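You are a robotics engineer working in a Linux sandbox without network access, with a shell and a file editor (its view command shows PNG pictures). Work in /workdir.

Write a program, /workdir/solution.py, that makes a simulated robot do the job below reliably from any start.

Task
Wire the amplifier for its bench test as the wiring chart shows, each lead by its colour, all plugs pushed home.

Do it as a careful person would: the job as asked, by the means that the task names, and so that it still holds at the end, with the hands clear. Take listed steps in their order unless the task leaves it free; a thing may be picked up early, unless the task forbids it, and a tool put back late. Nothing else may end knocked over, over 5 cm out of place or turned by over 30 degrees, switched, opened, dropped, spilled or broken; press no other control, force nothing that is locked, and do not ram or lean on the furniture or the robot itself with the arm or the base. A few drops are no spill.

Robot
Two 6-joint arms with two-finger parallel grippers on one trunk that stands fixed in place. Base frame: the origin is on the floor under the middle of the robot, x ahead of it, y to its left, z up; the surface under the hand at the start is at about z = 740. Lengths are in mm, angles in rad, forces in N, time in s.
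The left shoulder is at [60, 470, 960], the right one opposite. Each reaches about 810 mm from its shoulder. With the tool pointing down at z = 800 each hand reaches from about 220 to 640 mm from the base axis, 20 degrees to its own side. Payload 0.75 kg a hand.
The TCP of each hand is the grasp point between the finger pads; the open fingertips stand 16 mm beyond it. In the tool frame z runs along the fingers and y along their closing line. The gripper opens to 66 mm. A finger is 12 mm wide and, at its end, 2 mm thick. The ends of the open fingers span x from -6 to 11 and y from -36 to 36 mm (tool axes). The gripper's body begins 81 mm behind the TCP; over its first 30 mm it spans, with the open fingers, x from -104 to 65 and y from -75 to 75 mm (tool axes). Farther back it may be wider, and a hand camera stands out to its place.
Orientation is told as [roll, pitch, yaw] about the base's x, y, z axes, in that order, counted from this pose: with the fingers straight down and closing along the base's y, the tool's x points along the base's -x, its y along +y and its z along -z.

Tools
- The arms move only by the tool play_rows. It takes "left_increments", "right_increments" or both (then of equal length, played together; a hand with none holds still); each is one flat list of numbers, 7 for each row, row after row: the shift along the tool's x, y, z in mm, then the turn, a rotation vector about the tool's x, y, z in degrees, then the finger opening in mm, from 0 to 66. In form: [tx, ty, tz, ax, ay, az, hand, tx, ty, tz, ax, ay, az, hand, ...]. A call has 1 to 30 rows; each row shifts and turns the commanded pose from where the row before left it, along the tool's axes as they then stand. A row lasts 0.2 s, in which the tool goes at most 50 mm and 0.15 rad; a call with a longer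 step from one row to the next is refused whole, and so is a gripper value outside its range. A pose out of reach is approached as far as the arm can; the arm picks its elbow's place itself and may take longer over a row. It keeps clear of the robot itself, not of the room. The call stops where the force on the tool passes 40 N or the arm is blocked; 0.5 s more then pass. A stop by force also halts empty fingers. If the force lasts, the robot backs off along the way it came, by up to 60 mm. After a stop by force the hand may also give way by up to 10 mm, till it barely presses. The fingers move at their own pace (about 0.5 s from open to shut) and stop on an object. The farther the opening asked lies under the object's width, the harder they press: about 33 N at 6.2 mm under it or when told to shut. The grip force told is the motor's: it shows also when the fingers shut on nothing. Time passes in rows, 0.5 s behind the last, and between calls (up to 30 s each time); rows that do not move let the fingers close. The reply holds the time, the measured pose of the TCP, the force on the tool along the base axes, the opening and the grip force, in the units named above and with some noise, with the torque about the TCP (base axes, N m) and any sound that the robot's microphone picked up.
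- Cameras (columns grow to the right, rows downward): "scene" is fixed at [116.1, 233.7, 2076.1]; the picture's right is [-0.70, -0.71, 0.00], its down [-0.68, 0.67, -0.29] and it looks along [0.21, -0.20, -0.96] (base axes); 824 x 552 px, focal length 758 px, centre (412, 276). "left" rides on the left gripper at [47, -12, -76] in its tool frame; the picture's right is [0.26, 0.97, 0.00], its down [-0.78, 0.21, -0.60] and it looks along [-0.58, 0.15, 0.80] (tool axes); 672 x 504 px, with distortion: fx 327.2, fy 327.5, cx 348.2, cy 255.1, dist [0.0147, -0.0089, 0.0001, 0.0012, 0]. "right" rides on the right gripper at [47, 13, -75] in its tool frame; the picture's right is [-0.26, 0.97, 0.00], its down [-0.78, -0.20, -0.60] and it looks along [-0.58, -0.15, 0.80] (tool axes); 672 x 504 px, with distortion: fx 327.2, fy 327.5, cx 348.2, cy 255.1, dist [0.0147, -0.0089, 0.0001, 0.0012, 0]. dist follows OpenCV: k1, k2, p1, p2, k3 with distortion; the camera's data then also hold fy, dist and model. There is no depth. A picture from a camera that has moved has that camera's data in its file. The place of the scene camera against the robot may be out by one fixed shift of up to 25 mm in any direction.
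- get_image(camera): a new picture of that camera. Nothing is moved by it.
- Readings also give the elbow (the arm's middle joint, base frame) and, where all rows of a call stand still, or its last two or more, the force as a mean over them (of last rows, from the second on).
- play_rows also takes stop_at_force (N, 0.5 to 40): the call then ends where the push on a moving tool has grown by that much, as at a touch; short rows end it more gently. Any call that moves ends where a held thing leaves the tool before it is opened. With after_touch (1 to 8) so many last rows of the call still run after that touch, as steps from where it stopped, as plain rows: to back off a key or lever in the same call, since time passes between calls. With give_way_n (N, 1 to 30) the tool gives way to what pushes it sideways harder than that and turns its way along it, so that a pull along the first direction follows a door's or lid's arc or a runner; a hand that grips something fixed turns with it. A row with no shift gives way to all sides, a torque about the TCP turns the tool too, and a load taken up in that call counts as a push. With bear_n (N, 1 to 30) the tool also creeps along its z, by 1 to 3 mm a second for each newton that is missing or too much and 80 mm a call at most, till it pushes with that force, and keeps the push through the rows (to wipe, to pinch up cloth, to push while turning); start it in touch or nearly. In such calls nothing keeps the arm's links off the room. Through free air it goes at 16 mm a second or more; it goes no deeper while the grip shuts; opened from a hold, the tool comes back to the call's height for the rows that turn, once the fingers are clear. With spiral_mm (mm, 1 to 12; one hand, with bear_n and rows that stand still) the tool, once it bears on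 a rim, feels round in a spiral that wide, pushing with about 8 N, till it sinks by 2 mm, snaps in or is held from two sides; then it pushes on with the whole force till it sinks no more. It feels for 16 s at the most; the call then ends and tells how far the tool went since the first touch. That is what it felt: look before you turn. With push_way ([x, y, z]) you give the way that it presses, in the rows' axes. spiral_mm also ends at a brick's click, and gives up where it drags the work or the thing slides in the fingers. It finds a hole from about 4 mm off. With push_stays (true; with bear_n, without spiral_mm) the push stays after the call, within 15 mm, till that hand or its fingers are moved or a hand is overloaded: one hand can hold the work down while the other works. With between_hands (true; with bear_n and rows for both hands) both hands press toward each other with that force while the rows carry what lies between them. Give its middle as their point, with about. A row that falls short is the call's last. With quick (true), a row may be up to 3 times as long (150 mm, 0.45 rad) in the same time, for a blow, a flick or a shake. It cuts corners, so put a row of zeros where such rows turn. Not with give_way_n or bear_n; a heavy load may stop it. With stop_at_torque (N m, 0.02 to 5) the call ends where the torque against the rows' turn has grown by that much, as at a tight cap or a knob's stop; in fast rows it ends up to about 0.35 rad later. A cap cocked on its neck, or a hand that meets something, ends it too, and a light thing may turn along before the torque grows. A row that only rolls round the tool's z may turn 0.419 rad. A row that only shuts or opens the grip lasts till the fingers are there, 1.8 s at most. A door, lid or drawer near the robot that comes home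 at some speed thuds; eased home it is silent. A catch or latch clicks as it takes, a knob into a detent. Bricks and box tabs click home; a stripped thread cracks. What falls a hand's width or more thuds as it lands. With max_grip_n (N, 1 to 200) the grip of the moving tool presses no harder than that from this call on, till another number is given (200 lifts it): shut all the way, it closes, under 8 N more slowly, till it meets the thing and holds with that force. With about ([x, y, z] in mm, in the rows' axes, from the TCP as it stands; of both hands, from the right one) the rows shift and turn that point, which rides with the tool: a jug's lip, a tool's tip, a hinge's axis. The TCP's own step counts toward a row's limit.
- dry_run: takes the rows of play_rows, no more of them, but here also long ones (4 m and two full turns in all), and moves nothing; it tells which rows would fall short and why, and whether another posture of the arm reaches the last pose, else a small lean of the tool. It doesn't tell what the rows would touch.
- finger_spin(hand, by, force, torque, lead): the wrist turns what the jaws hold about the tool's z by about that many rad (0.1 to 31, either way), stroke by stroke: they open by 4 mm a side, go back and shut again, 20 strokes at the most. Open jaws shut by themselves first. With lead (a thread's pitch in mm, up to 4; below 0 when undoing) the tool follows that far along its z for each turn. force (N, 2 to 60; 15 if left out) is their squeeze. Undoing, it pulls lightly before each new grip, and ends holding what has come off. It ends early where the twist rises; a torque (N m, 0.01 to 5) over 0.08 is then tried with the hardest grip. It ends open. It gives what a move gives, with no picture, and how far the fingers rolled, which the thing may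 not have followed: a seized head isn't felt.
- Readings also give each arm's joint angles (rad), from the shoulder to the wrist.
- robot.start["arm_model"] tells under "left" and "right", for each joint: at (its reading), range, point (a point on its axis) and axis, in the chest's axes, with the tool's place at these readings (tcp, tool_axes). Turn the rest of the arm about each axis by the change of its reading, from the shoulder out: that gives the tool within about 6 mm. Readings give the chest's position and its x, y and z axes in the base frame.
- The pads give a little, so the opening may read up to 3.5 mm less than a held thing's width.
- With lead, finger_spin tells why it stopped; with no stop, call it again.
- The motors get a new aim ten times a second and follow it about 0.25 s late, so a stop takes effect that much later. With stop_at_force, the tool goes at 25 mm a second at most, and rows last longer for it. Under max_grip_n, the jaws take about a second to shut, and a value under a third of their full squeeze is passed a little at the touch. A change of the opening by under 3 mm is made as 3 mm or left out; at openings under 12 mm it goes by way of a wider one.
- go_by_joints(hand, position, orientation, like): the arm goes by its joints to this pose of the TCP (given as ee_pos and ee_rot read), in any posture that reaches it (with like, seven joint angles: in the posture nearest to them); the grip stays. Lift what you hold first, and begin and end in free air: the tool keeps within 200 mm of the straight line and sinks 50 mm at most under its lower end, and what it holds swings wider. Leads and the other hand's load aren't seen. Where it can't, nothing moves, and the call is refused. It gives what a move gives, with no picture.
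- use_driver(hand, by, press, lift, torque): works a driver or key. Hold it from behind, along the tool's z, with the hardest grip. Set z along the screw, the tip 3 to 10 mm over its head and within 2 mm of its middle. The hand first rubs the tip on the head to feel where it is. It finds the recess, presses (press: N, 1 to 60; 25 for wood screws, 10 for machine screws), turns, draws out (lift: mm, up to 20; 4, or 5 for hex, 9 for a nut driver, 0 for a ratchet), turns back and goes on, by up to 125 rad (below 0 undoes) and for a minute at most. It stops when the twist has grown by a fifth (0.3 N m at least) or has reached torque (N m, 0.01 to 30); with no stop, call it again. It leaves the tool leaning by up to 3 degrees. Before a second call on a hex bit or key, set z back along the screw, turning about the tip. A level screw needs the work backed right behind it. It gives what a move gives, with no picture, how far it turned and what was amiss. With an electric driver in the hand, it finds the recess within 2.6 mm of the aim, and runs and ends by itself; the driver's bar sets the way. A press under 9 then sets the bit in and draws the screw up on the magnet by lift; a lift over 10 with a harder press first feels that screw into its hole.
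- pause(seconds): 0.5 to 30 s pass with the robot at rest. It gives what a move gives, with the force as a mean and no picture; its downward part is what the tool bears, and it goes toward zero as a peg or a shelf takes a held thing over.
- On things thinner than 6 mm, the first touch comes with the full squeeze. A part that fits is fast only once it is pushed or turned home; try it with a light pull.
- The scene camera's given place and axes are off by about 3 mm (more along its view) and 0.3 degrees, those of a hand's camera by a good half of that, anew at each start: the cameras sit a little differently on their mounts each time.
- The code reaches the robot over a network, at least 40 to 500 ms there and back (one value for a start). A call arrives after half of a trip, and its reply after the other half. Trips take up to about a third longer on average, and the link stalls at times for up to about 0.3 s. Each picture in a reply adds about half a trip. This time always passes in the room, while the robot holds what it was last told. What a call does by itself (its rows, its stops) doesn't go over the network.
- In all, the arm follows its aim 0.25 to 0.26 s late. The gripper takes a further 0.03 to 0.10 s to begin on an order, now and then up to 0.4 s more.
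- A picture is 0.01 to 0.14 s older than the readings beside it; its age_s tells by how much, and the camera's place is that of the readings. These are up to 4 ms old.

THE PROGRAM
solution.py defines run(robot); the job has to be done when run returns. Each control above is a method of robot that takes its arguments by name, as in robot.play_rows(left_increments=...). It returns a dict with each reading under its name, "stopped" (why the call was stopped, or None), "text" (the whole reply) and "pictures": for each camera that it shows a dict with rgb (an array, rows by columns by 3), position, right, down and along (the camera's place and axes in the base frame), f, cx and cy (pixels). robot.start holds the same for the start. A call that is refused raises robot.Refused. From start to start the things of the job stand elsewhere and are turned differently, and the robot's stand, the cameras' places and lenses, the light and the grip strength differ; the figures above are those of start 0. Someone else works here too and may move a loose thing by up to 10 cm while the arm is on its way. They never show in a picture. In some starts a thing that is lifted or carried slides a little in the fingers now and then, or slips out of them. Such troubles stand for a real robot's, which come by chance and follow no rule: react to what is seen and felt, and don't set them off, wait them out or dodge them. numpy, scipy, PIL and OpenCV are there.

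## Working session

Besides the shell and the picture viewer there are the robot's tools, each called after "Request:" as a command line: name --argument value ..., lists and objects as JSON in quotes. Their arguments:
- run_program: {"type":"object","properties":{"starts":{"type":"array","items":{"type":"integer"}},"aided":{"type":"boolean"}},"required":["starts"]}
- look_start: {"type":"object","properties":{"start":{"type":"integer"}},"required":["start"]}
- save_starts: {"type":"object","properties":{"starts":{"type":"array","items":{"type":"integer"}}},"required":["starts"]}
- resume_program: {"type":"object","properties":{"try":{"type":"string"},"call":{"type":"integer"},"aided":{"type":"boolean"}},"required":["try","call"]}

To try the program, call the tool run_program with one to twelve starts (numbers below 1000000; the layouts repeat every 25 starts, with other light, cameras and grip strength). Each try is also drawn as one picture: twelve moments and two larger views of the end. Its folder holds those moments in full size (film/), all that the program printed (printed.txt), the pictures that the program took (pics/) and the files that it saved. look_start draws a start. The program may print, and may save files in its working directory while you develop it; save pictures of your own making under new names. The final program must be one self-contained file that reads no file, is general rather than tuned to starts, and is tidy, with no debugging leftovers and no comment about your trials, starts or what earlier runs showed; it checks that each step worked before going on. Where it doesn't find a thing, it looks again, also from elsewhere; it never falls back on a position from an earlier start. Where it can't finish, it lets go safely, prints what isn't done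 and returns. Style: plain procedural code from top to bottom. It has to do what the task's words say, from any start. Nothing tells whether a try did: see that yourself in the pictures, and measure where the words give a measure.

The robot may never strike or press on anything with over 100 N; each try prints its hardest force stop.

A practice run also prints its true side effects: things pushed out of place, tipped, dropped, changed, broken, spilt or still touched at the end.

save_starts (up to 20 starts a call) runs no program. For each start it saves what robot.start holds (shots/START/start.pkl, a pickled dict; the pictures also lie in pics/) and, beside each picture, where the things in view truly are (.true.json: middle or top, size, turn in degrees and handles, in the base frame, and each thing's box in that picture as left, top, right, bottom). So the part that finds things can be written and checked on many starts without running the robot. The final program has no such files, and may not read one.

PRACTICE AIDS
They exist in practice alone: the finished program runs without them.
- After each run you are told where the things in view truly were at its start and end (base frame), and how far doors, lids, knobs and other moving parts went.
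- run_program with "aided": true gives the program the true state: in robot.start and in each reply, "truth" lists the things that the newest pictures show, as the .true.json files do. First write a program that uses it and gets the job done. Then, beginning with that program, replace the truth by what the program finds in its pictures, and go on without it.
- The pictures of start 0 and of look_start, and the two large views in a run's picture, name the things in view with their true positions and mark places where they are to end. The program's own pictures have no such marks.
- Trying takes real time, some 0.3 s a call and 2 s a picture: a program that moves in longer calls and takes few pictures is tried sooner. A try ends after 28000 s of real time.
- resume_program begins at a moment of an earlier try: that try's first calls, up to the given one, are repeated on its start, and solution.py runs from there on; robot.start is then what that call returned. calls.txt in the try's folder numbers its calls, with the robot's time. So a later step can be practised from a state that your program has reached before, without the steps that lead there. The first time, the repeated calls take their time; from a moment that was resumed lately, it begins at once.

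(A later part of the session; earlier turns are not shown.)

```bash
cd /workdir && sed -n 420,830p solution.py
```

```text
    ones = np.ones_like(model)
    count, sum_i, sum_ii, sum_m, sum_mm, sum_im = (
        cv2.matchTemplate(a, b, cv2.TM_CCORR) for a, b in
        ((seen, ones), (image, ones), (image ** 2, ones), (seen, model), (seen, model ** 2), (image, model)))
    count = np.maximum(count, 1)
    spread_i, spread_m = sum_ii - sum_i ** 2 / count, sum_mm - sum_m ** 2 / count
    likeness = (sum_im - sum_i * sum_m / count) / np.sqrt(np.maximum(spread_i * spread_m, 1))
    usable = (spread_m > share * (model ** 2).sum()) & (spread_i > 0.03 * spread_m)
    r, c = np.unravel_index(np.argmax(likeness * usable), likeness.shape)
    around = likeness[max(r - 1, 0):r + 2, max(c - 1, 0):c + 2]
    if not usable[r, c] or around.shape != (3, 3):
        return 0.0, None
    return likeness[r, c], np.array([0, y + reach - step * (c + peak(*around[1])),
                                     z + reach - step * (r + peak(*around[:, 1]))])


def peak(before, at, after):
    """The offset of the top of the parabola through three values."""
    return np.clip((before - after) / (2 * np.minimum(before - 2 * at + after, -1e-9)), -0.5, 0.5)


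def find_title(job, view):
    """Seek the widest titles far from where they are expected; gives the two ends of the best."""
    best = (0.0, None, None)
    for text, y, z, size in TITLES[:2]:
        half = round(draw_text(text).shape[1] * size / 200)
        patch = (y, round(z), half, round(size * 0.35) + 2)
        for depth in range(-60, 61, 15):
            for roll in np.radians([-7.5, -4.5, -1.5, 1.5, 4.5, 7.5]):
                frame = rig_frame(job["rig"]) @ shift(depth, y, z) @ turn(0, roll) @ shift(0, -y, -z)
                likeness, found = match_patch(job, view, frame, patch, 130, stride=3)
                if likeness > best[0]:
                    ends = np.array([[0, -half, 0], [0, half, 0]])
                    best = likeness, ends + [0, *patch[:2]], project(view, place(frame, found + ends))
    return best[1:] if best[0] > 0.55 else None


def find_marks(job, view, reach):
    """The landmarks in a picture: their places on the rig and their pixels."""
    frame, points, pixels = rig_frame(job["rig"]), [], []
    camera = place(inverse(frame), view["camera"][:3, 3])
    for name, *patch in job["marks"]:
        point = np.array([0, *patch[:2]])
        distance = np.linalg.norm(point - camera)
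        if name.endswith("socket") and (reach > 6 or distance > 260 or name[:-7] in job["plugged"]):
            continue
        if distance < 480 and -camera[0] > 0.4 * distance:
            likeness, found = match_patch(job, view, frame, patch, reach)
            if likeness > 0.7:
                points.append(point)
                pixels.append(project(view, place(frame, found)))
    return np.reshape(points, (-1, 3)), np.reshape(pixels, (-1, 2))


def misses(arm, rig, errors, sightings):
    """How many pixels the landmarks lie from where these figures put them."""
    postures, points, pixels = zip(*sightings)
    to_camera = inverse(camera_pose(arm, np.array(postures), errors)) @ rig_frame(rig)
    to_camera = np.repeat(to_camera, [len(p) for p in points], axis=0)
    local = np.einsum("nij,nj->ni", to_camera[:, :3, :3], np.vstack(points)) + to_camera[:, :3, 3]
    return to_pixels(arm, local) - np.vstack(pixels)


def calibrate(job, tolerance):
    """Fit the rig's place and both arms' errors to all the landmarks seen so far."""
    arms = list(job["arms"].values())
    doubt = np.r_[RIG_DOUBT, ARM_DOUBT, ARM_DOUBT]
    guess = np.r_[RIG_GUESS, 0 * ARM_DOUBT, 0 * ARM_DOUBT]
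    tips = [(k, side, np.median(seen, 0)) for k, arm in enumerate(arms)
            for side, seen in arm["fingertips"].items() if len(seen) >= 3]

    def residuals(x):
        rig, *errors = np.split(guess + x * doubt, [4, 4 + len(ARM_DOUBT)])
        off = np.vstack([misses(arm, rig, e, job["sightings"][arm["side"]])
                         for arm, e in zip(arms, errors) if job["sightings"][arm["side"]]]
                        + [2 * (fingertip_pixels(arms[k], errors[k], side) - tip) for k, side, tip in tips])
        size = (off ** 2).sum(1, keepdims=True) / tolerance ** 2 + 1e-9
        return np.r_[(off * np.sqrt(np.log1p(size) / size)).ravel(), x]

    now = np.r_[job["rig"], arms[0]["errors"], arms[1]["errors"]]
    fit = least_squares(residuals, (now - guess) / doubt, method="lm", ftol=1e-4, max_nfev=800)
    job["rig"], arms[0]["errors"], arms[1]["errors"] = np.split(guess + fit.x * doubt, [4, 4 + len(ARM_DOUBT)])


def register(job, view, reaches, from_title=False):
    """Add a picture's landmarks to the calibration, if enough of them agree."""
    arm = view["arm"]
    sightings = job["sightings"][arm["side"]]
    before = job["rig"], [a["errors"] for a in job["arms"].values()], list(sightings)
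    for reach in ([None] if from_title else []) + list(reaches):
        marks = find_title(job, view) if reach is None else find_marks(job, view, reach)
        if marks is None or len(marks[0]) < 2:
            break
        sightings[:] = before[2] + [(view["q"], *marks)]
        calibrate(job, 100.0 if reach is None else reach / 2)
        view["camera"] = camera_pose(arm, view["q"], arm["errors"])
    else:
        off = np.linalg.norm(misses(arm, job["rig"], arm["errors"], sightings[-1:]), axis=1)
        if (off < 2.5).sum() >= max(6 if from_title else 2, 0.6 * len(off)):
            return True
    job["rig"], errors, sightings[:] = before
    for other, kept in zip(job["arms"].values(), errors):
        other["errors"] = kept
    view["camera"] = camera_pose(arm, view["q"], arm["errors"])
    return False


# ---------------------------------------------------------------- plugs

def plug_parts(colour):
    """Body, boot, first stretch of cord and pin, each as the points of a convex part."""
    half, squareness, pin, radius = PLUGS[colour]
    angles = np.linspace(0, 2 * np.pi, 32, endpoint=False)
    circle = np.c_[np.cos(angles), np.sin(angles)]
    square = circle / (abs(circle) ** squareness).sum(1, keepdims=True) ** (1 / squareness)

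    def part(section, *rings):
        return np.vstack([np.c_[np.full(len(section), x), r * section] for x, r in rings])

    return [part(square, (0, half - 0.5), (-0.5, half), (0.5 - BODY, half), (-BODY, half - 0.5)),
            part(circle, (-BODY, 4.15), (-BODY - BOOT, 2.72)),
            part(circle, (-BODY - BOOT, 2.3), (-BODY - BOOT - 8, 2.6)),
            part(circle, (0, radius), (pin - radius, radius), (pin, 0.4 * radius))]


def plug_shape(T, colour):
    return [place(T, part) for part in plug_parts(colour)]


def middle(T):
    return place(T, [-BODY / 2, 0, 0])


def apart(T, other):
    """How unlike two poses of a plug are: the distance of their middles, and more if they point differently."""
    return np.linalg.norm(middle(T) - middle(other)) + 100 * (1 - T[:3, 0] @ other[:3, 0])


def tint(view, colour):
    """How strongly each pixel shows the colour, and whether it does."""
    if colour not in view:
        r, g, b = np.moveaxis(view["balanced"], -1, 0)
        top, bottom = view["balanced"].max(2), view["balanced"].min(2)
        if colour == "black":
            size = int(48 * view["arm"]["lens"][0] / (view["camera"][2, 3] - TABLE))
            ground = cv2.morphologyEx(cv2.blur(view["grey"], (3, 3)), cv2.MORPH_CLOSE, np.ones((size, size)))
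            dark = view["grey"] < np.clip(0.64 * ground, 0.42 * view["light"], 0.75 * view["light"])
            view[colour] = -view["grey"], dark & (top - bottom < 12 + 0.2 * top)
        else:
            strength = {"red": r - np.maximum(g, b), "green": g - np.maximum(r, b),
                        "blue": b - np.maximum(r, g), "yellow": np.minimum(r, g) - b}[colour]
            view[colour] = np.maximum(strength, 0), strength > 8 + 0.18 * top
    return view[colour]


def things_in(view, colours):
    return np.any([tint(view, colour)[1] for colour in colours], 0)


def pixels_per_mm(view, T):
    return view["arm"]["lens"][0] / np.linalg.norm(middle(T) - view["camera"][:3, 3])


def outline(view, T, colour):
    """Points of the plug on its outline in the picture, and the outline's normals."""
    parts = plug_parts(colour)
    pixels = [project(view, place(T, part)).astype(np.float32) for part in parts]
    hulls = [cv2.convexHull(p, returnPoints=False)[:, 0] for p in pixels]
    points, normals = [], []
    for i in (0, 1):
        loop = np.r_[hulls[i], hulls[i][0]]
        sides = np.diff(pixels[i][loop], axis=0)
        lengths = np.linalg.norm(sides, axis=1) + 1e-6
        run = np.r_[0, np.cumsum(lengths)]
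        stations = np.arange(0, run[-1], max(1.5, run[-1] / 160))
        spots = np.transpose([np.interp(stations, run, c) for c in np.c_[parts[i][loop], pixels[i][loop]].T])
        others = [pixels[j][hulls[j]] for j in range(4) if j != i]
        free = [all(cv2.pointPolygonTest(o, tuple(s[3:]), True) < -1 for o in others) for s in spots]
        points.append(spots[free, :3])
        normals.append((sides[:, ::-1] * [1, -1] / lengths[:, None])[np.searchsorted(run, stations, "right") - 1][free])
    return np.vstack(points), np.vstack(normals)


def find_edges(image, pixels, normals, reach):
    """Where along each normal the image falls most steeply, and by how much."""
    steps = np.arange(-reach - 2.5, reach + 2.6, 0.25)
    profiles = sample(image, pixels[:, None] + normals[:, None] * steps[:, None], np.nan)
    kernel = -np.arange(-10, 11) * np.exp(-(np.arange(-10, 11) / 3.6) ** 2 / 2)
    falls = cv2.filter2D(np.nan_to_num(profiles), -1, kernel[None] / kernel[:10].sum())[:, 10:-10]
    steps = steps[10:-10]
    crests = falls * (falls >= cv2.dilate(falls, np.ones((1, 3))))
    best = np.argmax(crests * (1 - 0.3 * (steps / reach) ** 2), 1).clip(2, len(steps) - 3)
    around = [falls[np.arange(len(best)), best + k] for k in (-2, 0, 2)]
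    found = (around[1] >= np.maximum(around[0], around[2])) & np.isfinite(profiles).all(1)
    return steps[best] + 0.5 * peak(*around), np.maximum(around[1], 0) * found


def fit_plug(view, colour, expected, doubt, reach):
    """Fit a plug's pose to its outline, starting within reach (mm) of where it is expected.

    The doubts are in mm and degrees, along and about the plug's axes, at its middle.
    Gives the pose, and the share of the outline that agrees with it.
    """
    strength, coloured = tint(view, colour)
    covered = things_in(view, set(WIRING) - {colour, "black"}) & ~coloured
    doubt = np.r_[doubt[:3], np.radians(doubt[3:])]

    def posed(x):
        return expected @ shift(-BODY / 2, 0, 0) @ twist(x * doubt) @ shift(BODY / 2, 0, 0)

    x = np.zeros(6)
    for span in np.maximum(reach * pixels_per_mm(view, expected) * np.array([1, 0.7, 0.45, 0.25, 0.1, 0, 0]), 2.0):
        points, normals = outline(view, posed(x), colour)
        pixels = project(view, place(posed(x), points))
        offsets, falls = find_edges(strength, pixels, normals, span)
        edges = pixels + normals * offsets[:, None]
        clear = sample(view["blind"], edges + normals, 1.0) + sample(covered, pixels - 2 * normals) < 0.5
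        usable = clear & (sample(coloured, edges - 2 * normals) > 0.3) & (falls > 0)
        if usable.sum() < 15:
            return expected, 0.0
        weights = np.clip(falls / np.percentile(falls[usable], 60), 0, 1) ** 2 * usable
        for _ in range(3):
            off, *nudged = [((project(view, place(posed(x + d), points)) - edges) * normals).sum(1)
                            for d in np.vstack([np.zeros(6), np.eye(6) / 100])]
            slopes = (np.array(nudged) - off).T * 100
            trust = weights / (1 + (off / (span / 3)) ** 2) / (span / 3) ** 2
            x -= np.linalg.solve(slopes.T * trust @ slopes + np.eye(6), slopes.T * trust @ off + x)
    return posed(x), ((abs(off) < 1) & (weights > 0.08)).sum() / max(clear.sum(), 0.6 * len(clear))


def table_level(job):
    return job["rig"][2] - SOCKET_HEIGHT


def top_view(job, view, level):
    """The pixels at which a picture shows each square mm of the table, and which of these it does show."""
    x, y = np.mgrid[MAP_CORNER[0]:MAP_CORNER[0] + MAP_SIZE[0], MAP_CORNER[1]:MAP_CORNER[1] + MAP_SIZE[1]]
    ground = np.stack([x, y, np.full(x.shape, level)], -1)
    pixels = project(view, ground)
    distance = np.linalg.norm(ground - view["camera"][:3, 3], axis=-1)
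    hidden = view["blind"].copy()
    for socket in job["plugged"]:
        hidden |= grow(silhouette(view, plug_shape(socket_frame(job, socket), COLOURS[socket])), 4)
    before = -place(inverse(rig_frame(job["rig"])), ground)[..., 0]
    seen = (sample(hidden, pixels, 1.0) < 0.5) & (before > 3) & (before < TABLE_DEPTH)
    return pixels, seen & (distance < min(480, 2.4 * (view["camera"][2, 3] - level)))


def on_map(table_map, points):
    cells = np.clip(np.reshape(points, (-1, 3))[:, :2] - MAP_CORNER, 0, np.subtract(MAP_SIZE, 1)).astype(int)
    return table_map[cells[:, 0], cells[:, 1]]


def depth_within(mask):
    """How far each pixel of a mask lies from its edge."""
    return cv2.distanceTransform(mask.astype(np.uint8), cv2.DIST_L2, 5)


def socket_frame(job, socket):
    return rig_frame(job["rig"]) @ shift(0, SOCKETS[socket][0], 0)


def guess_plug(view, colour, cover, spot):
    """The pose near a spot whose shadow from the camera best fits a square piece of the colour map."""
    eye, size, best = view["camera"][:3, 3], 44, (0.0, None)
    parts = plug_parts(colour)[:3]
    parts.append(parts[2] * [-1.2, 1, 1] - [BODY + 6, 0, 0])  # where the cord would be, end for end
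    for yaw in np.radians(np.arange(0, 360, 10)):
        T = shift(*spot) @ turn(2, yaw) @ shift(BODY / 2, 0, 0)
        shadows = []
        for part in (place(T, part) for part in parts):
            flat = eye + (part - eye) * ((spot[2] - eye[2]) / (part[:, 2:] - eye[2]))
            corners = cv2.convexHull((((flat - spot)[:, 1::-1] + size) * 8).astype(np.int32))
            shadows.append(cv2.fillConvexPoly(np.zeros((2 * size + 1,) * 2, np.uint8), corners, 1, 8, 3) > 0)
        body, boot, cord, ahead = shadows
        rim = grow(body | boot, 3) & ~grow(cord, 3) & ~body & ~boot
        weighted = (0.75, body), (0.25, (boot | cord) & ~body), (-1, rim), (-0.15, ahead & ~body)
        pattern = sum(weight * mask / max(mask.sum(), 1) for weight, mask in weighted)
        scores = cv2.matchTemplate(cover, pattern.astype(np.float32), cv2.TM_CCORR)
        where = np.array(np.unravel_index(scores.argmax(), scores.shape)) - len(scores) // 2
        if scores.max() > best[0]:
            best = scores.max(), shift(*where, 0) @ T
    return best


def cord_share(view, colour, T):
    """How surely a picture shows the cord behind a plug: from 0 to 1, and a half where it is hidden."""
    pixels = project(view, place(T, np.mgrid[-BODY - 22:-BODY - 11, -2:3, 0:1].T[0]))
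    return np.where(sample(view["blind"], pixels, 1.0) > 0.5, 0.5, sample(tint(view, colour)[1], pixels)).max(0).mean()


def fit_lying_plug(view, colour, guess):
    """Fit a plug on the table, with its cord at the right end; if it fits poorly, try it rolled too."""
    doubt = (5, 5, 2.5, 8, 2.5, 12)
    T, agreement = fit_plug(view, colour, guess, doubt, 3.0)
    for roll in (0, -0.5, 0.5):
        if agreement < 0.9:
            other, likeness = fit_plug(view, colour, T @ turn(0, roll), (3, 3, 2.5, 15, 4, 5), 2.5)
            T, agreement = (other, likeness) if likeness > agreement + 0.16 * abs(roll) else (T, agreement)
    turned = T @ shift(-BODY, 0, 0) @ turn(2, np.pi)
    if cord_share(view, colour, turned) > cord_share(view, colour, T) + 0.35:
        return fit_plug(view, colour, turned, doubt, 3.0)
    return T, agreement


def find_plugs(job, view, colour):
    """The loose plugs of a colour that a picture shows, the clearest first.

    Less is asked of the shape where a patch is so thick that two plugs may lie side by side,
    and the more setbacks there have been since a plug was last picked up.
    """
    level = table_level(job) + PLUGS[colour][0]
    pixels, seen = top_view(job, view, level)
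    own = sample(tint(view, colour)[1], pixels)
    crossed = ~grow(~grow(own > 0.5, 4), 4) & (sample(things_in(view, set(WIRING) - {colour}), pixels) > 0.3)
    cover = np.where(seen, np.maximum(own, 0.7 * crossed), 0.4).astype(np.float32)
    thickness = depth_within(cover > 0.5)
    _, patches = cv2.connectedComponents(np.uint8(thickness > 4.5))
    thickness[np.bincount(patches.ravel())[patches] > 1300] = 0
    slack, found = np.clip((cv2.dilate(thickness, np.ones((15, 15))) - 9) / 20, 0, 0.15), []
    slack += 0.05 * min(job["setbacks"], 4)
    for _ in range(20):
        row, column = np.unravel_index(thickness.argmax(), thickness.shape)
        if not thickness[row, column]:
            break
        cv2.circle(thickness, (int(column), int(row)), 13, 0, -1)
        spot = np.array([MAP_CORNER[0] + row, MAP_CORNER[1] + column, level])
        piece = np.pad(cover, 60, constant_values=0.4)[row:row + 121, column:column + 121]
        score, T = guess_plug(view, colour, piece, spot)
        score += slack[row, column]
        if score < 0.4:
            continue
        T, agreement = fit_lying_plug(view, colour, T)
        if agreement + slack[row, column] / 2 > max(0.6, 1.22 - score) and abs(middle(T)[2] - level) < 12:
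            found.append((agreement + score, T))
            taken = sample(silhouette(view, plug_shape(T, colour)[:2]), pixels) > 0.5
            cover[taken], thickness[taken] = 0.2, 0
    plugs = []
    for _, T in sorted(found, key=lambda entry: -entry[0]):
        if all(np.linalg.norm(middle(T) - middle(other)) > 10 for other in plugs):
            plugs.append(T)
    return plugs


def sighting(view, T, colour):
    """A plug in a picture, and what shows round it: 1 for other things, 0 for the table, nan if hidden.

    Dark patches that keep close to a plug or a coloured cord are taken for shadows.
    """
    mm = round(pixels_per_mm(view, T))
    own = grow(silhouette(view, plug_shape(T, colour)), mm)
    coloured, dark = (~grow(own | view["blind"] | ~things_in(view, colours), mm)
                      for colours in (set(WIRING) - {"black"}, ["black"]))
    _, patches = cv2.connectedComponents(np.uint8(dark))
    things = coloured | np.isin(patches, patches[dark & ~grow(coloured | own, 7 * mm)])
    around = np.where(own | view["blind"], np.nan, grow(things, 2 * mm))
    return {"view": view, "pose": T, "around": around.astype(np.float32)}


def is_crossed(seen, colour, along):
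    """Whether something reaches over a plug ahead of the grip."""
    half = PLUGS[colour][0]
    top = shift(*seen["pose"][:3, 3] + [0, 0, half]) @ turn(2, heading(seen["pose"]))
    flanks = place(top, [(x, y, 0) for x in range(-along, 12) for y in (-half - 3, half + 3)])
    return (sample(seen["around"], project(seen["view"], flanks)) > 0.5).sum() > 2


def plug_in_socket(job, view, socket):
    """How far out of its socket a picture shows a plug of the right colour to be; None if it shows none."""
    colour, home = COLOURS[socket], socket_frame(job, socket)
    starts = [home @ shift(-out, 0, 0) @ turn(0, roll)
              for out in np.arange(0, PLUGS[colour][2], 6) for roll in (-0.3, 0.3)]
    fits = [fit_plug(view, colour, T, (3, 0.7, 0.7, 15, 2, 2), 3.0) for T in starts]
    T, agreement = max(fits, key=lambda fit: fit[1])
    x, y, z = place(inverse(home), T[:3, 3])
    return -x if agreement > 0.4 and np.hypot(y, z) < 4 else None


# ---------------------------------------------------------------- moving

def take_reply(job, arm, reply):
    """Note a reply's readings and sounds. A stop leaves both arms aiming at where they are."""
    listen(job, reply)
    for side, each in job["arms"].items():
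        tool = read_tool(reply, side)
        each.update(q=posture(each, tool), gap=reply[side + "_finger_gap"], force=reply[side + "_contact_force"])
        if reply["stopped"]:
            each.update(aim=tool, adrift=True)
    if reply["stopped"]:
        arm["caught"] = True
        raise Setback(reply["stopped"])


def play(job, arm, aims):
    """Lead the commanded pose through these poses."""
    rows = []
    for aim in aims:
        start, move = arm["aim"], untwist(inverse(arm["aim"]) @ aim)
        count = int(max(np.linalg.norm(move[:3]) / 48, np.linalg.norm(move[3:]) / 0.145)) + 1
        for k in range(1, count + 1):
            step = untwist(inverse(arm["aim"]) @ start @ twist(move * k / count))
            rows.append([*step[:3], *np.degrees(step[3:]), arm["opening"]])
            arm["aim"] = arm["aim"] @ twist(step)
    for first in range(0, len(rows), 30):
        increments = {arm["side"] + "_increments": np.ravel(rows[first:first + 30]).tolist()}
        take_reply(job, arm, job["robot"].play_rows(**increments))


def drive(job, arm, postures, push=None):
    """Take the arm through these readings, and push with a force if one is given.
```

```bash
cd /workdir && sed -n 830,1230p solution.py
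```

```text
    Each joint's aim leads by what friction and weight hold it back, which is learnt on the way.
    """
    load = 0 if push is None else levers(arm, arm["q"]) @ push / STIFFNESS
    start, last, aims = true_tool(arm), arm["q"], []
    for q in postures:
        ahead = (q - last) * arm["way"]
        arm["way"] = np.where(ahead < -DEAD_BAND, -arm["way"], arm["way"])
        moving = (ahead > 0) | (ahead < -DEAD_BAND)
        last = np.where(moving, q, last)
        aims.append(forward(arm, q + arm["sag"] + arm["way"] * arm["friction"] + load))
    arm["parked"] = False
    play(job, arm, aims + aims[-1:])
    if push is None:
        arm["adrift"] |= abs(postures[-1] - arm["q"]).max() > 0.04
        arm["lag doubt"] += np.linalg.norm(true_tool(arm)[:3, 3] - start[:3, 3]) / 40
        arm["lag doubt"] = max(arm["lag doubt"] / (1 + arm["lag doubt"]), 0.3)
        miss = np.clip(postures[-1] - arm["q"], -0.012, 0.012) * moving * LAG_GAINS * arm["lag doubt"]
        arm["sag"] = arm["sag"] + miss * SAG_SHARE
        arm["friction"] = np.maximum(arm["friction"] + miss * (1 - SAG_SHARE) * arm["way"], 0)


def set_fingers(job, arm, opening):
    arm["opening"] = float(opening)
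    play(job, arm, [arm["aim"]] * 3)


def pin_down_aim(job, arm):
    """Command the present pose outright, so that the commanded pose is known again."""
    if arm["adrift"]:
        arm["aim"] = forward(arm, arm["q"] + arm["sag"])
        angles = Rotation.from_matrix((arm["aim"] @ lean(0))[:3, :3]).as_euler("xyz")
        take_reply(job, arm, job["robot"].go_by_joints(
            hand=arm["side"], position=arm["aim"][:3, 3].tolist(), orientation=angles.tolist()))
        arm["adrift"] = False


def straight(arm, start, goal, step):
    """The readings along the straight way between two tool poses."""
    move = untwist(inverse(start) @ goal)
    count = int(max(np.linalg.norm(move[:3]), 300 * np.linalg.norm(move[3:])) / step) + 1
    return np.array([readings_for(arm, start @ twist(move * k / count)) for k in range(1, count + 1)])


def swing(arm, start, goal, step):
    """The readings between two tool poses as all joints turn evenly."""
    ends = readings_for(arm, start), readings_for(arm, goal)
    count = int((abs(ends[1] - ends[0]) * [650, 650, 450, 300, 300, 300]).max() / step) + 1
    return np.linspace(*ends, count + 1)[1:]


def glide(job, arm, *goals, step=19.0):
    stations = [true_tool(arm), *goals]
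    drive(job, arm, np.vstack([straight(arm, *leg, step) for leg in zip(stations, stations[1:])]))


def hand_points(opening):
    """Points along the edges of the hand's parts, in the tool's frame."""
    blocks = [np.array(list(itertools.product(*zip(*block)))) for block in HAND_BLOCKS]
    parts = np.array(finger_parts(opening) + blocks)
    ends = np.array([(a, a | bit) for a in range(8) for bit in (1, 2, 4) if not a & bit])
    return np.linspace(parts[:, ends[:, 0]], parts[:, ends[:, 1]], 7).reshape(-1, 3)


def clearance(job, points):
    """How far the nearest of these points is from the boxes, the chart and the plugs in the sockets."""
    blocks = [((0, y - half, -60), (200, y + half, top)) for y, half, top, _ in BOXES]
    blocks += [((-11, -400, -60), (200, 380, 8 - SOCKET_HEIGHT)), ((120, -400, -60), (300, 380, 280))]
    blocks += [((-50, SOCKETS[name][0] - 8, -8), (0, SOCKETS[name][0] + 8, 8)) for name in job["plugged"]]
    local = place(inverse(rig_frame(job["rig"])), points)
    return min(np.maximum(np.subtract(low, local), local - high).max(1).min() for low, high in blocks)


def is_free(job, arm, path):
    """Whether the hand and its load stay well clear along a path, the more so away from its ends."""
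    if (path < JOINT_LOW - 0.1).any() or (path > JOINT_HIGH + 0.1).any():
        return False
    if abs(np.diff(path, axis=0, prepend=[arm["q"]])).max() > 0.3:
        return False
    points = hand_points(max(arm["gap"], arm["opening"]))
    if arm["held"]:
        points = np.vstack([points, *plug_shape(arm["held"]["pose"], arm["held"]["colour"])])
    tools = true_tool(arm, np.vstack([arm["q"], path]))
    room = np.array([min(clearance(job, p), p[:, 2].min() - table_level(job) - 15)
                     for p in (place(T, points) for T in tools)])
    wanted = [room[end] - 2 + 0.15 * np.linalg.norm(tools[:, :3, 3] - tools[end, :3, 3], axis=1) for end in (0, -1)]
    return (room > np.minimum(np.minimum(*wanted), 25)).all()


def travel(job, arm, goal):
    """Bring the tool to a pose through free air, with the other arm out of the way."""
    for other in job["arms"].values():
        if other is not arm:
            park(job, other)
    go_to(job, arm, goal)


def go_to(job, arm, goal):
    pin_down_aim(job, arm)
    drive(job, arm, free_way(job, arm, goal))
    if np.linalg.norm(arm["force"]) > TUG:
        arm["caught"] = True
        raise Setback("a cord holds the hand back")


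def free_way(job, arm, goal):
    start = true_tool(arm)
    rise = [shift(-25, 0, np.clip(TABLE + 130 - T[2, 3], 0, 60)) @ T for T in (start, goal)]
    between = (start[1, 3] + goal[1, 3]) / 2
    hub = shift(330, between, TABLE + 170) @ turn(2, -0.7 * arm["outward"]) @ lean(20)
    for vias in ([], rise[1:], rise[:1], rise, [hub], [rise[0], hub, rise[1]]):
        stations = [start, *vias, goal]
        for way in (straight, swing):
            path = np.vstack([way(arm, *leg, 28 if arm["held"] else 38) for leg in zip(stations, stations[1:])])
            if is_free(job, arm, path):
                return path
    raise Setback("there is no free way")


def park(job, arm):
    if not arm["parked"]:
        x, y, z = PARKED
        go_to(job, arm, viewpoint(x, y * arm["outward"], z, -20 * arm["outward"], 10))
        arm["parked"] = True


def viewpoint(x, y, z, yaw, tilt):
    return shift(x, y, z) @ turn(2, np.radians(yaw)) @ lean(tilt)


# ---------------------------------------------------------------- choosing grips

def new_grip(colour, tilt, along, roll=0, flip=0, height=1.0):
    """A grip: degrees of tilt and roll against the plug, mm behind its front, mm of air under the fingers."""
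    opening = 2 * PLUGS[colour][0] + (11 if roll == 0 else 8)
    return {"tilt": tilt, "along": along, "roll": roll, "flip": flip, "height": height, "opening": opening}


def grip_pose(T, colour, grip):
    """The tool's pose for a grip on a lying plug."""
    spot = place(T, [-grip["along"], 0, 0])
    pitch = np.degrees(np.arcsin(T[2, 0])) * (-1) ** grip["flip"]
    tool = shift(*spot) @ turn(2, heading(T) + grip["flip"] * np.pi) @ lean(grip["tilt"] + pitch, grip["roll"])
    tool = tool @ shift(-(FINGER[0][1] + FINGER[0][2]) / 2, 0, -FINGER[0][0])
    tips = [(x, y, FINGER[0][0]) for x in FINGER[0][1:3] for y in np.array([-1, 1]) * (grip["opening"] / 2 + 2)]
    floor = spot[2] - PLUGS[colour][0] + grip["height"]
    return tool @ shift(0, 0, (floor - place(tool, tips)[:, 2].min()) / tool[2, 2])


def strain(job, arm, T, opening):
    """How awkward it is to come to a tool pose along the fingers; endless where that can't be done."""
    q = np.array([readings_for(arm, T), readings_for(arm, T @ shift(0, 0, -HOVER))])
    margins = np.minimum(q - JOINT_LOW, JOINT_HIGH - q).min(0)
    if margins.min() < 0:
        return np.inf
    nearest = min(place(tool, HAND_EXTREMES)[:, 0].min() for tool in forward(arm, q))
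    swept = np.vstack(hand_points(opening) - np.linspace([[0, 0, 0]], [[0, 0, HOVER]], 3))
    room = min(clearance(job, place(T, swept)), nearest - TRUNK_LIMIT)
    return np.inf if room < 2 else np.exp(-margins / 0.2).sum() + 3 * np.exp(-room / 4)


def crowding(job, plug, colour, grip):
    """How much lies where the fingers come down and close, going by all sightings of the plug."""
    sides = np.linspace(PLUGS[colour][0] + 1.5, grip["opening"] / 2 + 3, 4)
    room = list(itertools.product(np.linspace(-2, 9, 4), np.r_[sides, -sides], (15, 11, 7, 3)))
    hits = []
    for seen in plug:
        points, eye = place(grip_pose(seen["pose"], colour, grip), room), seen["view"]["camera"][:3, 3]
        behind = eye + (points - eye) * (table_level(job) - eye[2]) / (points[:, 2:] - eye[2])
        on_table = place(inverse(rig_frame(job["rig"])), behind)[:, 0] < -3
        hits.append(np.where(on_table, sample(seen["around"], project(seen["view"], points), np.nan), np.nan))
    share = np.mean((np.nansum(hits, 0) / np.maximum(np.isfinite(hits).sum(0), 1)) ** 2)
    return 6 * (1 - np.exp(-share / 0.15))


def seam_between(job, plugs, colour):
    """The pose midway between two plugs that lie too close side by side for a finger, if there are such."""
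    for T, other in itertools.combinations([plug[-1]["pose"] for plug in plugs], 2):
        level = turn(2, heading(T))
        along, aside, _ = place(inverse(level), middle(other) - middle(T))
        if abs(along) < 18 and 11 < abs(aside) < 2 * PLUGS[colour][0] + 8 and abs(T[:3, 0] @ other[:3, 0]) > 0.93:
            x, y, _ = (middle(T) + middle(other)) / 2
            return shift(x, y, table_level(job) + PLUGS[colour][0]) @ level @ shift(BODY / 2, 0, 0)
    return None


def mistrust(job, T, grip):
    """The cost of trying again where grips have failed, the more so with a grip like theirs."""
    cost, scales = 0, {"tilt": 25, "along": 6, "roll": 15, "flip": 1, "height": 3}
    for spot, failed in job["failed grips"]:
        if np.linalg.norm(middle(T) - spot) < 20:
            cost += 1 + 2.5 * np.exp(-sum(((grip[key] - failed[key]) / size) ** 2 for key, size in scales.items()))
    return cost


def best_roll(job, arm, held, socket):
    """The strain of putting a held plug into a socket, and the roll about the pin at which it is least."""
    home = socket_frame(job, socket)
    return min((strain(job, arm, home @ turn(0, roll) @ inverse(held), 24) + 1.3 * roll ** 2, roll)
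               for roll in np.radians(np.arange(-40, 41, 10)))


def push_costs(job, socket, alongs):
    """The arms, tilts and places along the plug with which a socket can be plugged, the easiest first."""
    colour, pushes = COLOURS[socket], []
    for arm, tilt, along in itertools.product(job["arms"].values(), (15, 20, 25, 30, 35), alongs):
        held = inverse(grip_pose(np.eye(4), colour, new_grip(colour, tilt, along)))
        cost = best_roll(job, arm, held, socket)[0] + ((tilt - 22) / 30) ** 2 + ((along - 16.5) / 8) ** 2
        if cost < np.inf:
            pushes.append((cost, arm, tilt, along))
    return sorted(pushes, key=lambda push: push[0])


def plan_direct(job, plug, colour, pushes):
    """The best grip that takes a plug from where it lies into its socket."""
    T, best = plug[-1]["pose"], {"cost": np.inf}
    for (cost, arm, tilt, along), roll in itertools.product(pushes, (0, -10, 10)):
        grip = new_grip(colour, tilt, along, roll)
        cost += (roll / 12) ** 2 + mistrust(job, T, grip)
        if cost < best["cost"]:
            cost += strain(job, arm, grip_pose(T, colour, grip), grip["opening"])
        if cost < best["cost"]:
            cost += crowding(job, plug, colour, grip)
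        if cost < best["cost"]:
            best = {"cost": cost, "arm": arm, "plug": plug, "grip": grip, "spot": None}
    return best


def relay_picks(job, plug, colour):
    """The best grips that merely lift a plug."""
    T, options, picks = plug[-1]["pose"], [], []
    for tilt, along, roll, flip, height in itertools.product(
            range(-10, 41, 10), (16, 8, 25), (0, -12, 12, -20, 20, -26, 26, -32, 32), (0, 1), (1.0, 4.5)):
        grip = new_grip(colour, tilt, along, roll, flip, height)
        cost = (tilt / 60) ** 2 + ((along - 16) / 14) ** 2 + (roll / 25) ** 2 + 0.3 * flip + (height > 1)
        options.append((cost + mistrust(job, T, grip), grip))
    for cost, grip in sorted(options, key=lambda option: option[0]):
        if len(picks) >= 10 and cost > picks[9][0]:
            break
        for arm in job["arms"].values():
            total = cost + strain(job, arm, grip_pose(T, colour, grip), grip["opening"])
            if total < np.inf:
                picks.append((total + crowding(job, plug, colour, grip), arm, grip))
        picks.sort(key=lambda pick: pick[0])
    return picks[:10]


def clutter(job, T):
    """How ill a spot on the table suits for laying down a plug."""
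    room = on_map(job["room"], place(T, [(x, 0, 0) for x in range(-48, 33, 8)]))
    near_rig = np.exp(place(inverse(rig_frame(job["rig"])), middle(T))[0] / 15 + 6)
    near_snags = sum(3 * np.exp(-np.linalg.norm((middle(T) - snag)[:2]) / 80) for snag in job["snags"])
    return 3 * np.exp(-room[2:7].min() / 8) + np.exp(-room.min() / 5) + near_rig + near_snags


def relay_spots(job, T, colour):
    """Places to lay a plug down, the best first: cost, pose, and the pose if its cord turns it half back."""
    ends = [socket_frame(job, socket)[:3, 3] for socket in WIRING[colour] if socket in job["plugged"]]
    centred, spots = shift(*-middle(T)[:2], 0) @ T, []
    for x, y, angle in itertools.product(range(270, 451, 30), range(-390, 241, 30), range(-120, 121, 30)):
        laid, sprung = (shift(x, y, 0) @ turn(2, np.radians(part)) @ centred for part in (angle, angle / 2))
        distance = np.linalg.norm(middle(laid) - middle(T))
        if 25 < distance < 300 and all(np.linalg.norm(middle(laid) - end) < CORD_REACH for end in ends):
            spots.append((distance / 200 + (angle / 70) ** 2 + clutter(job, laid), laid, sprung))
    return sorted(spots, key=lambda spot: spot[0])


def plan_relay(job, plug, colour, pushes):
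    """The best way to lay a plug down elsewhere, so that it can be gripped for its socket."""
    def regrip_cost(T):
        grips = [(cost, arm, new_grip(colour, tilt, along)) for cost, arm, tilt, along in pushes if along == 16]
        return min((cost + strain(job, arm, grip_pose(T, colour, grip), grip["opening"])
                    for cost, arm, grip in grips), default=np.inf)

    picks, best = relay_picks(job, plug, colour), {"cost": np.inf}
    for cost, laid, sprung in relay_spots(job, plug[-1]["pose"], colour)[:300]:
        if not picks or not pushes or cost + picks[0][0] + pushes[0][0] > best["cost"]:
            break
        cost += regrip_cost(laid)
        if cost + picks[0][0] < best["cost"]:
            cost += np.clip(regrip_cost(sprung) - AWKWARD + 1, 0, 1.5)
        for pick_cost, arm, grip in picks:
            if cost + pick_cost < best["cost"]:
                total = cost + pick_cost + strain(job, arm, grip_pose(laid, colour, grip), grip["opening"])
                if total < best["cost"]:
                    best = {"cost": total, "arm": arm, "plug": plug, "grip": grip, "spot": laid}
    return best


def choose_plan(job, plugs, socket, pushes):
    """Which of these plugs to take and how; with a spot, it is only to be laid down there."""
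    colour = COLOURS[socket]
    plan = min((plan_direct(job, plug, colour, pushes) for plug in plugs), key=lambda plan: plan["cost"])
    if plan["cost"] > AWKWARD + job["relays"].count(socket):
        relay = min((plan_relay(job, plug, colour, pushes) for plug in plugs), key=lambda plan: plan["cost"])
        plan = relay if relay["cost"] < plan["cost"] + AWKWARD else plan
    if plan["cost"] == np.inf:
        raise Setback(f"the {colour} plug can't be reached")
    return plan


def socket_order(job):
    """The sockets, lead by lead, in an order in which plugs and cords hang over the fewest loose plugs."""
    def hidden(sockets, colour, reach):
        sides = [SOCKETS[socket][0] for socket in sockets]
        x, y, _ = place(inverse(rig_frame(job["rig"])), np.reshape(job["last seen"][colour], (-1, 3))).T
        aside = np.maximum(min(sides) - y, y - max(sides)).clip(0)
        return np.sum(np.exp(-(aside / 55) ** 2) / (1 + np.exp(-6 * (x / reach + 1))))

    def hindrance(first, later):
        return hidden(WIRING[first], later, 200) + 8 * sum(hidden([socket], later, 65) for socket in WIRING[first])

    costs = {pair: hindrance(*pair) for pair in itertools.permutations(WIRING, 2)}
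    colours = min(itertools.permutations(WIRING), key=lambda order: sum(map(costs.get, itertools.combinations(order, 2))))
    return [socket for colour in colours
            for socket in sorted(WIRING[colour], key=lambda socket: round(hidden([socket], colour, 100), 1))]


# ---------------------------------------------------------------- looking round

def survey(job):
    """Find the rig, and calibrate both arms on its lettering."""
    for side, spots in PANEL_VIEWS.items():
        arm = job["arms"][side]
        arm["opening"] = OPEN
        for spot in spots:
            travel(job, arm, viewpoint(*spot))
            view, count = look(job, arm), len(job["sightings"][side])
            note_fingertips(view)
            if not (count and register(job, view, (12, 8, 4) if count < 3 else (6, 4))):
                register(job, view, (12, 8, 4), from_title=True)
    if min(len(seen) for seen in job["sightings"].values()) < 3:
        raise Setback("the boxes weren't found")


def look_from(job, arm, pose):
    """A picture from a pose of the open hand, placed by the landmarks that it shows."""
    arm["opening"] = OPEN
    travel(job, arm, pose)
    view = look(job, arm)
    note_fingertips(view)
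    register(job, view, (4,))
    return view


def forget(job, colour, T):
    job["last seen"][colour] = [spot for spot in job["last seen"][colour] if np.linalg.norm(spot - middle(T)) > 12]


def scan(job, side, spot, colours):
    """Look at a part of the table: note what is clear, and give sightings of the loose plugs of these colours."""
    view = look_from(job, job["arms"][side], viewpoint(*spot))
    pixels, seen = top_view(job, view, table_level(job) + 3)
    job["clear"][seen] = sample(things_in(view, WIRING), pixels)[seen] < 0.5
    job["room"], job["scopes"][side, spot] = depth_within(job["clear"]), depth_within(seen)
    sightings = []
    for colour in colours:
        poses = find_plugs(job, view, colour)
        sightings += [sighting(view, T, colour) for T in poses]
        for T in poses[::-1]:
            forget(job, colour, T)
            job["last seen"][colour] = [middle(T)] + job["last seen"][colour][:1]
    return sightings


def locate(job, colour):
    """The loose plugs of a colour, each a list of sightings.

    They are sought first where they were last seen, and from one more place after each setback.
    """
    def promise(view):
        scope = job["scopes"].get(view, np.full(MAP_SIZE, 20))
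        return on_map(scope, job["last seen"][colour]).clip(0, 70).sum()

    plugs, loose = [], len(set(WIRING[colour]) - job["plugged"])
    for count, view in enumerate(sorted(TABLE_VIEWS + SIDE_VIEWS, key=promise, reverse=True)):
        for seen in scan(job, *view, [colour]):
            known = [plug for plug in plugs if apart(plug[-1]["pose"], seen["pose"]) < 11]
            if known:
                known[0].append(seen)
            else:
                plugs.append([seen])
        if count >= job["setbacks"] and len(plugs) >= (loose if count < 2 else 1):
            break
    if not plugs:
        raise Setback(f"no loose {colour} plug is in sight")
    job["last seen"][colour] = [middle(plug[-1]["pose"]) for plug in plugs]
    return plugs


# ---------------------------------------------------------------- taking and laying down

def unrolled(held):
    """A plug's pose in the tool's frame, turned about its pin to stand square with the pads."""
    return held @ turn(0, np.arctan2(held[1, 2], held[1, 1]))


def seat(held):
    """A plug's pose in the tool's frame once the pads have centred and straightened it."""
    x, _, z = middle(held)
    square = shift(x, 0, z) @ turn(1, np.arctan2(-held[2, 0], held[0, 0])) @ shift(BODY / 2, 0, 0)
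```

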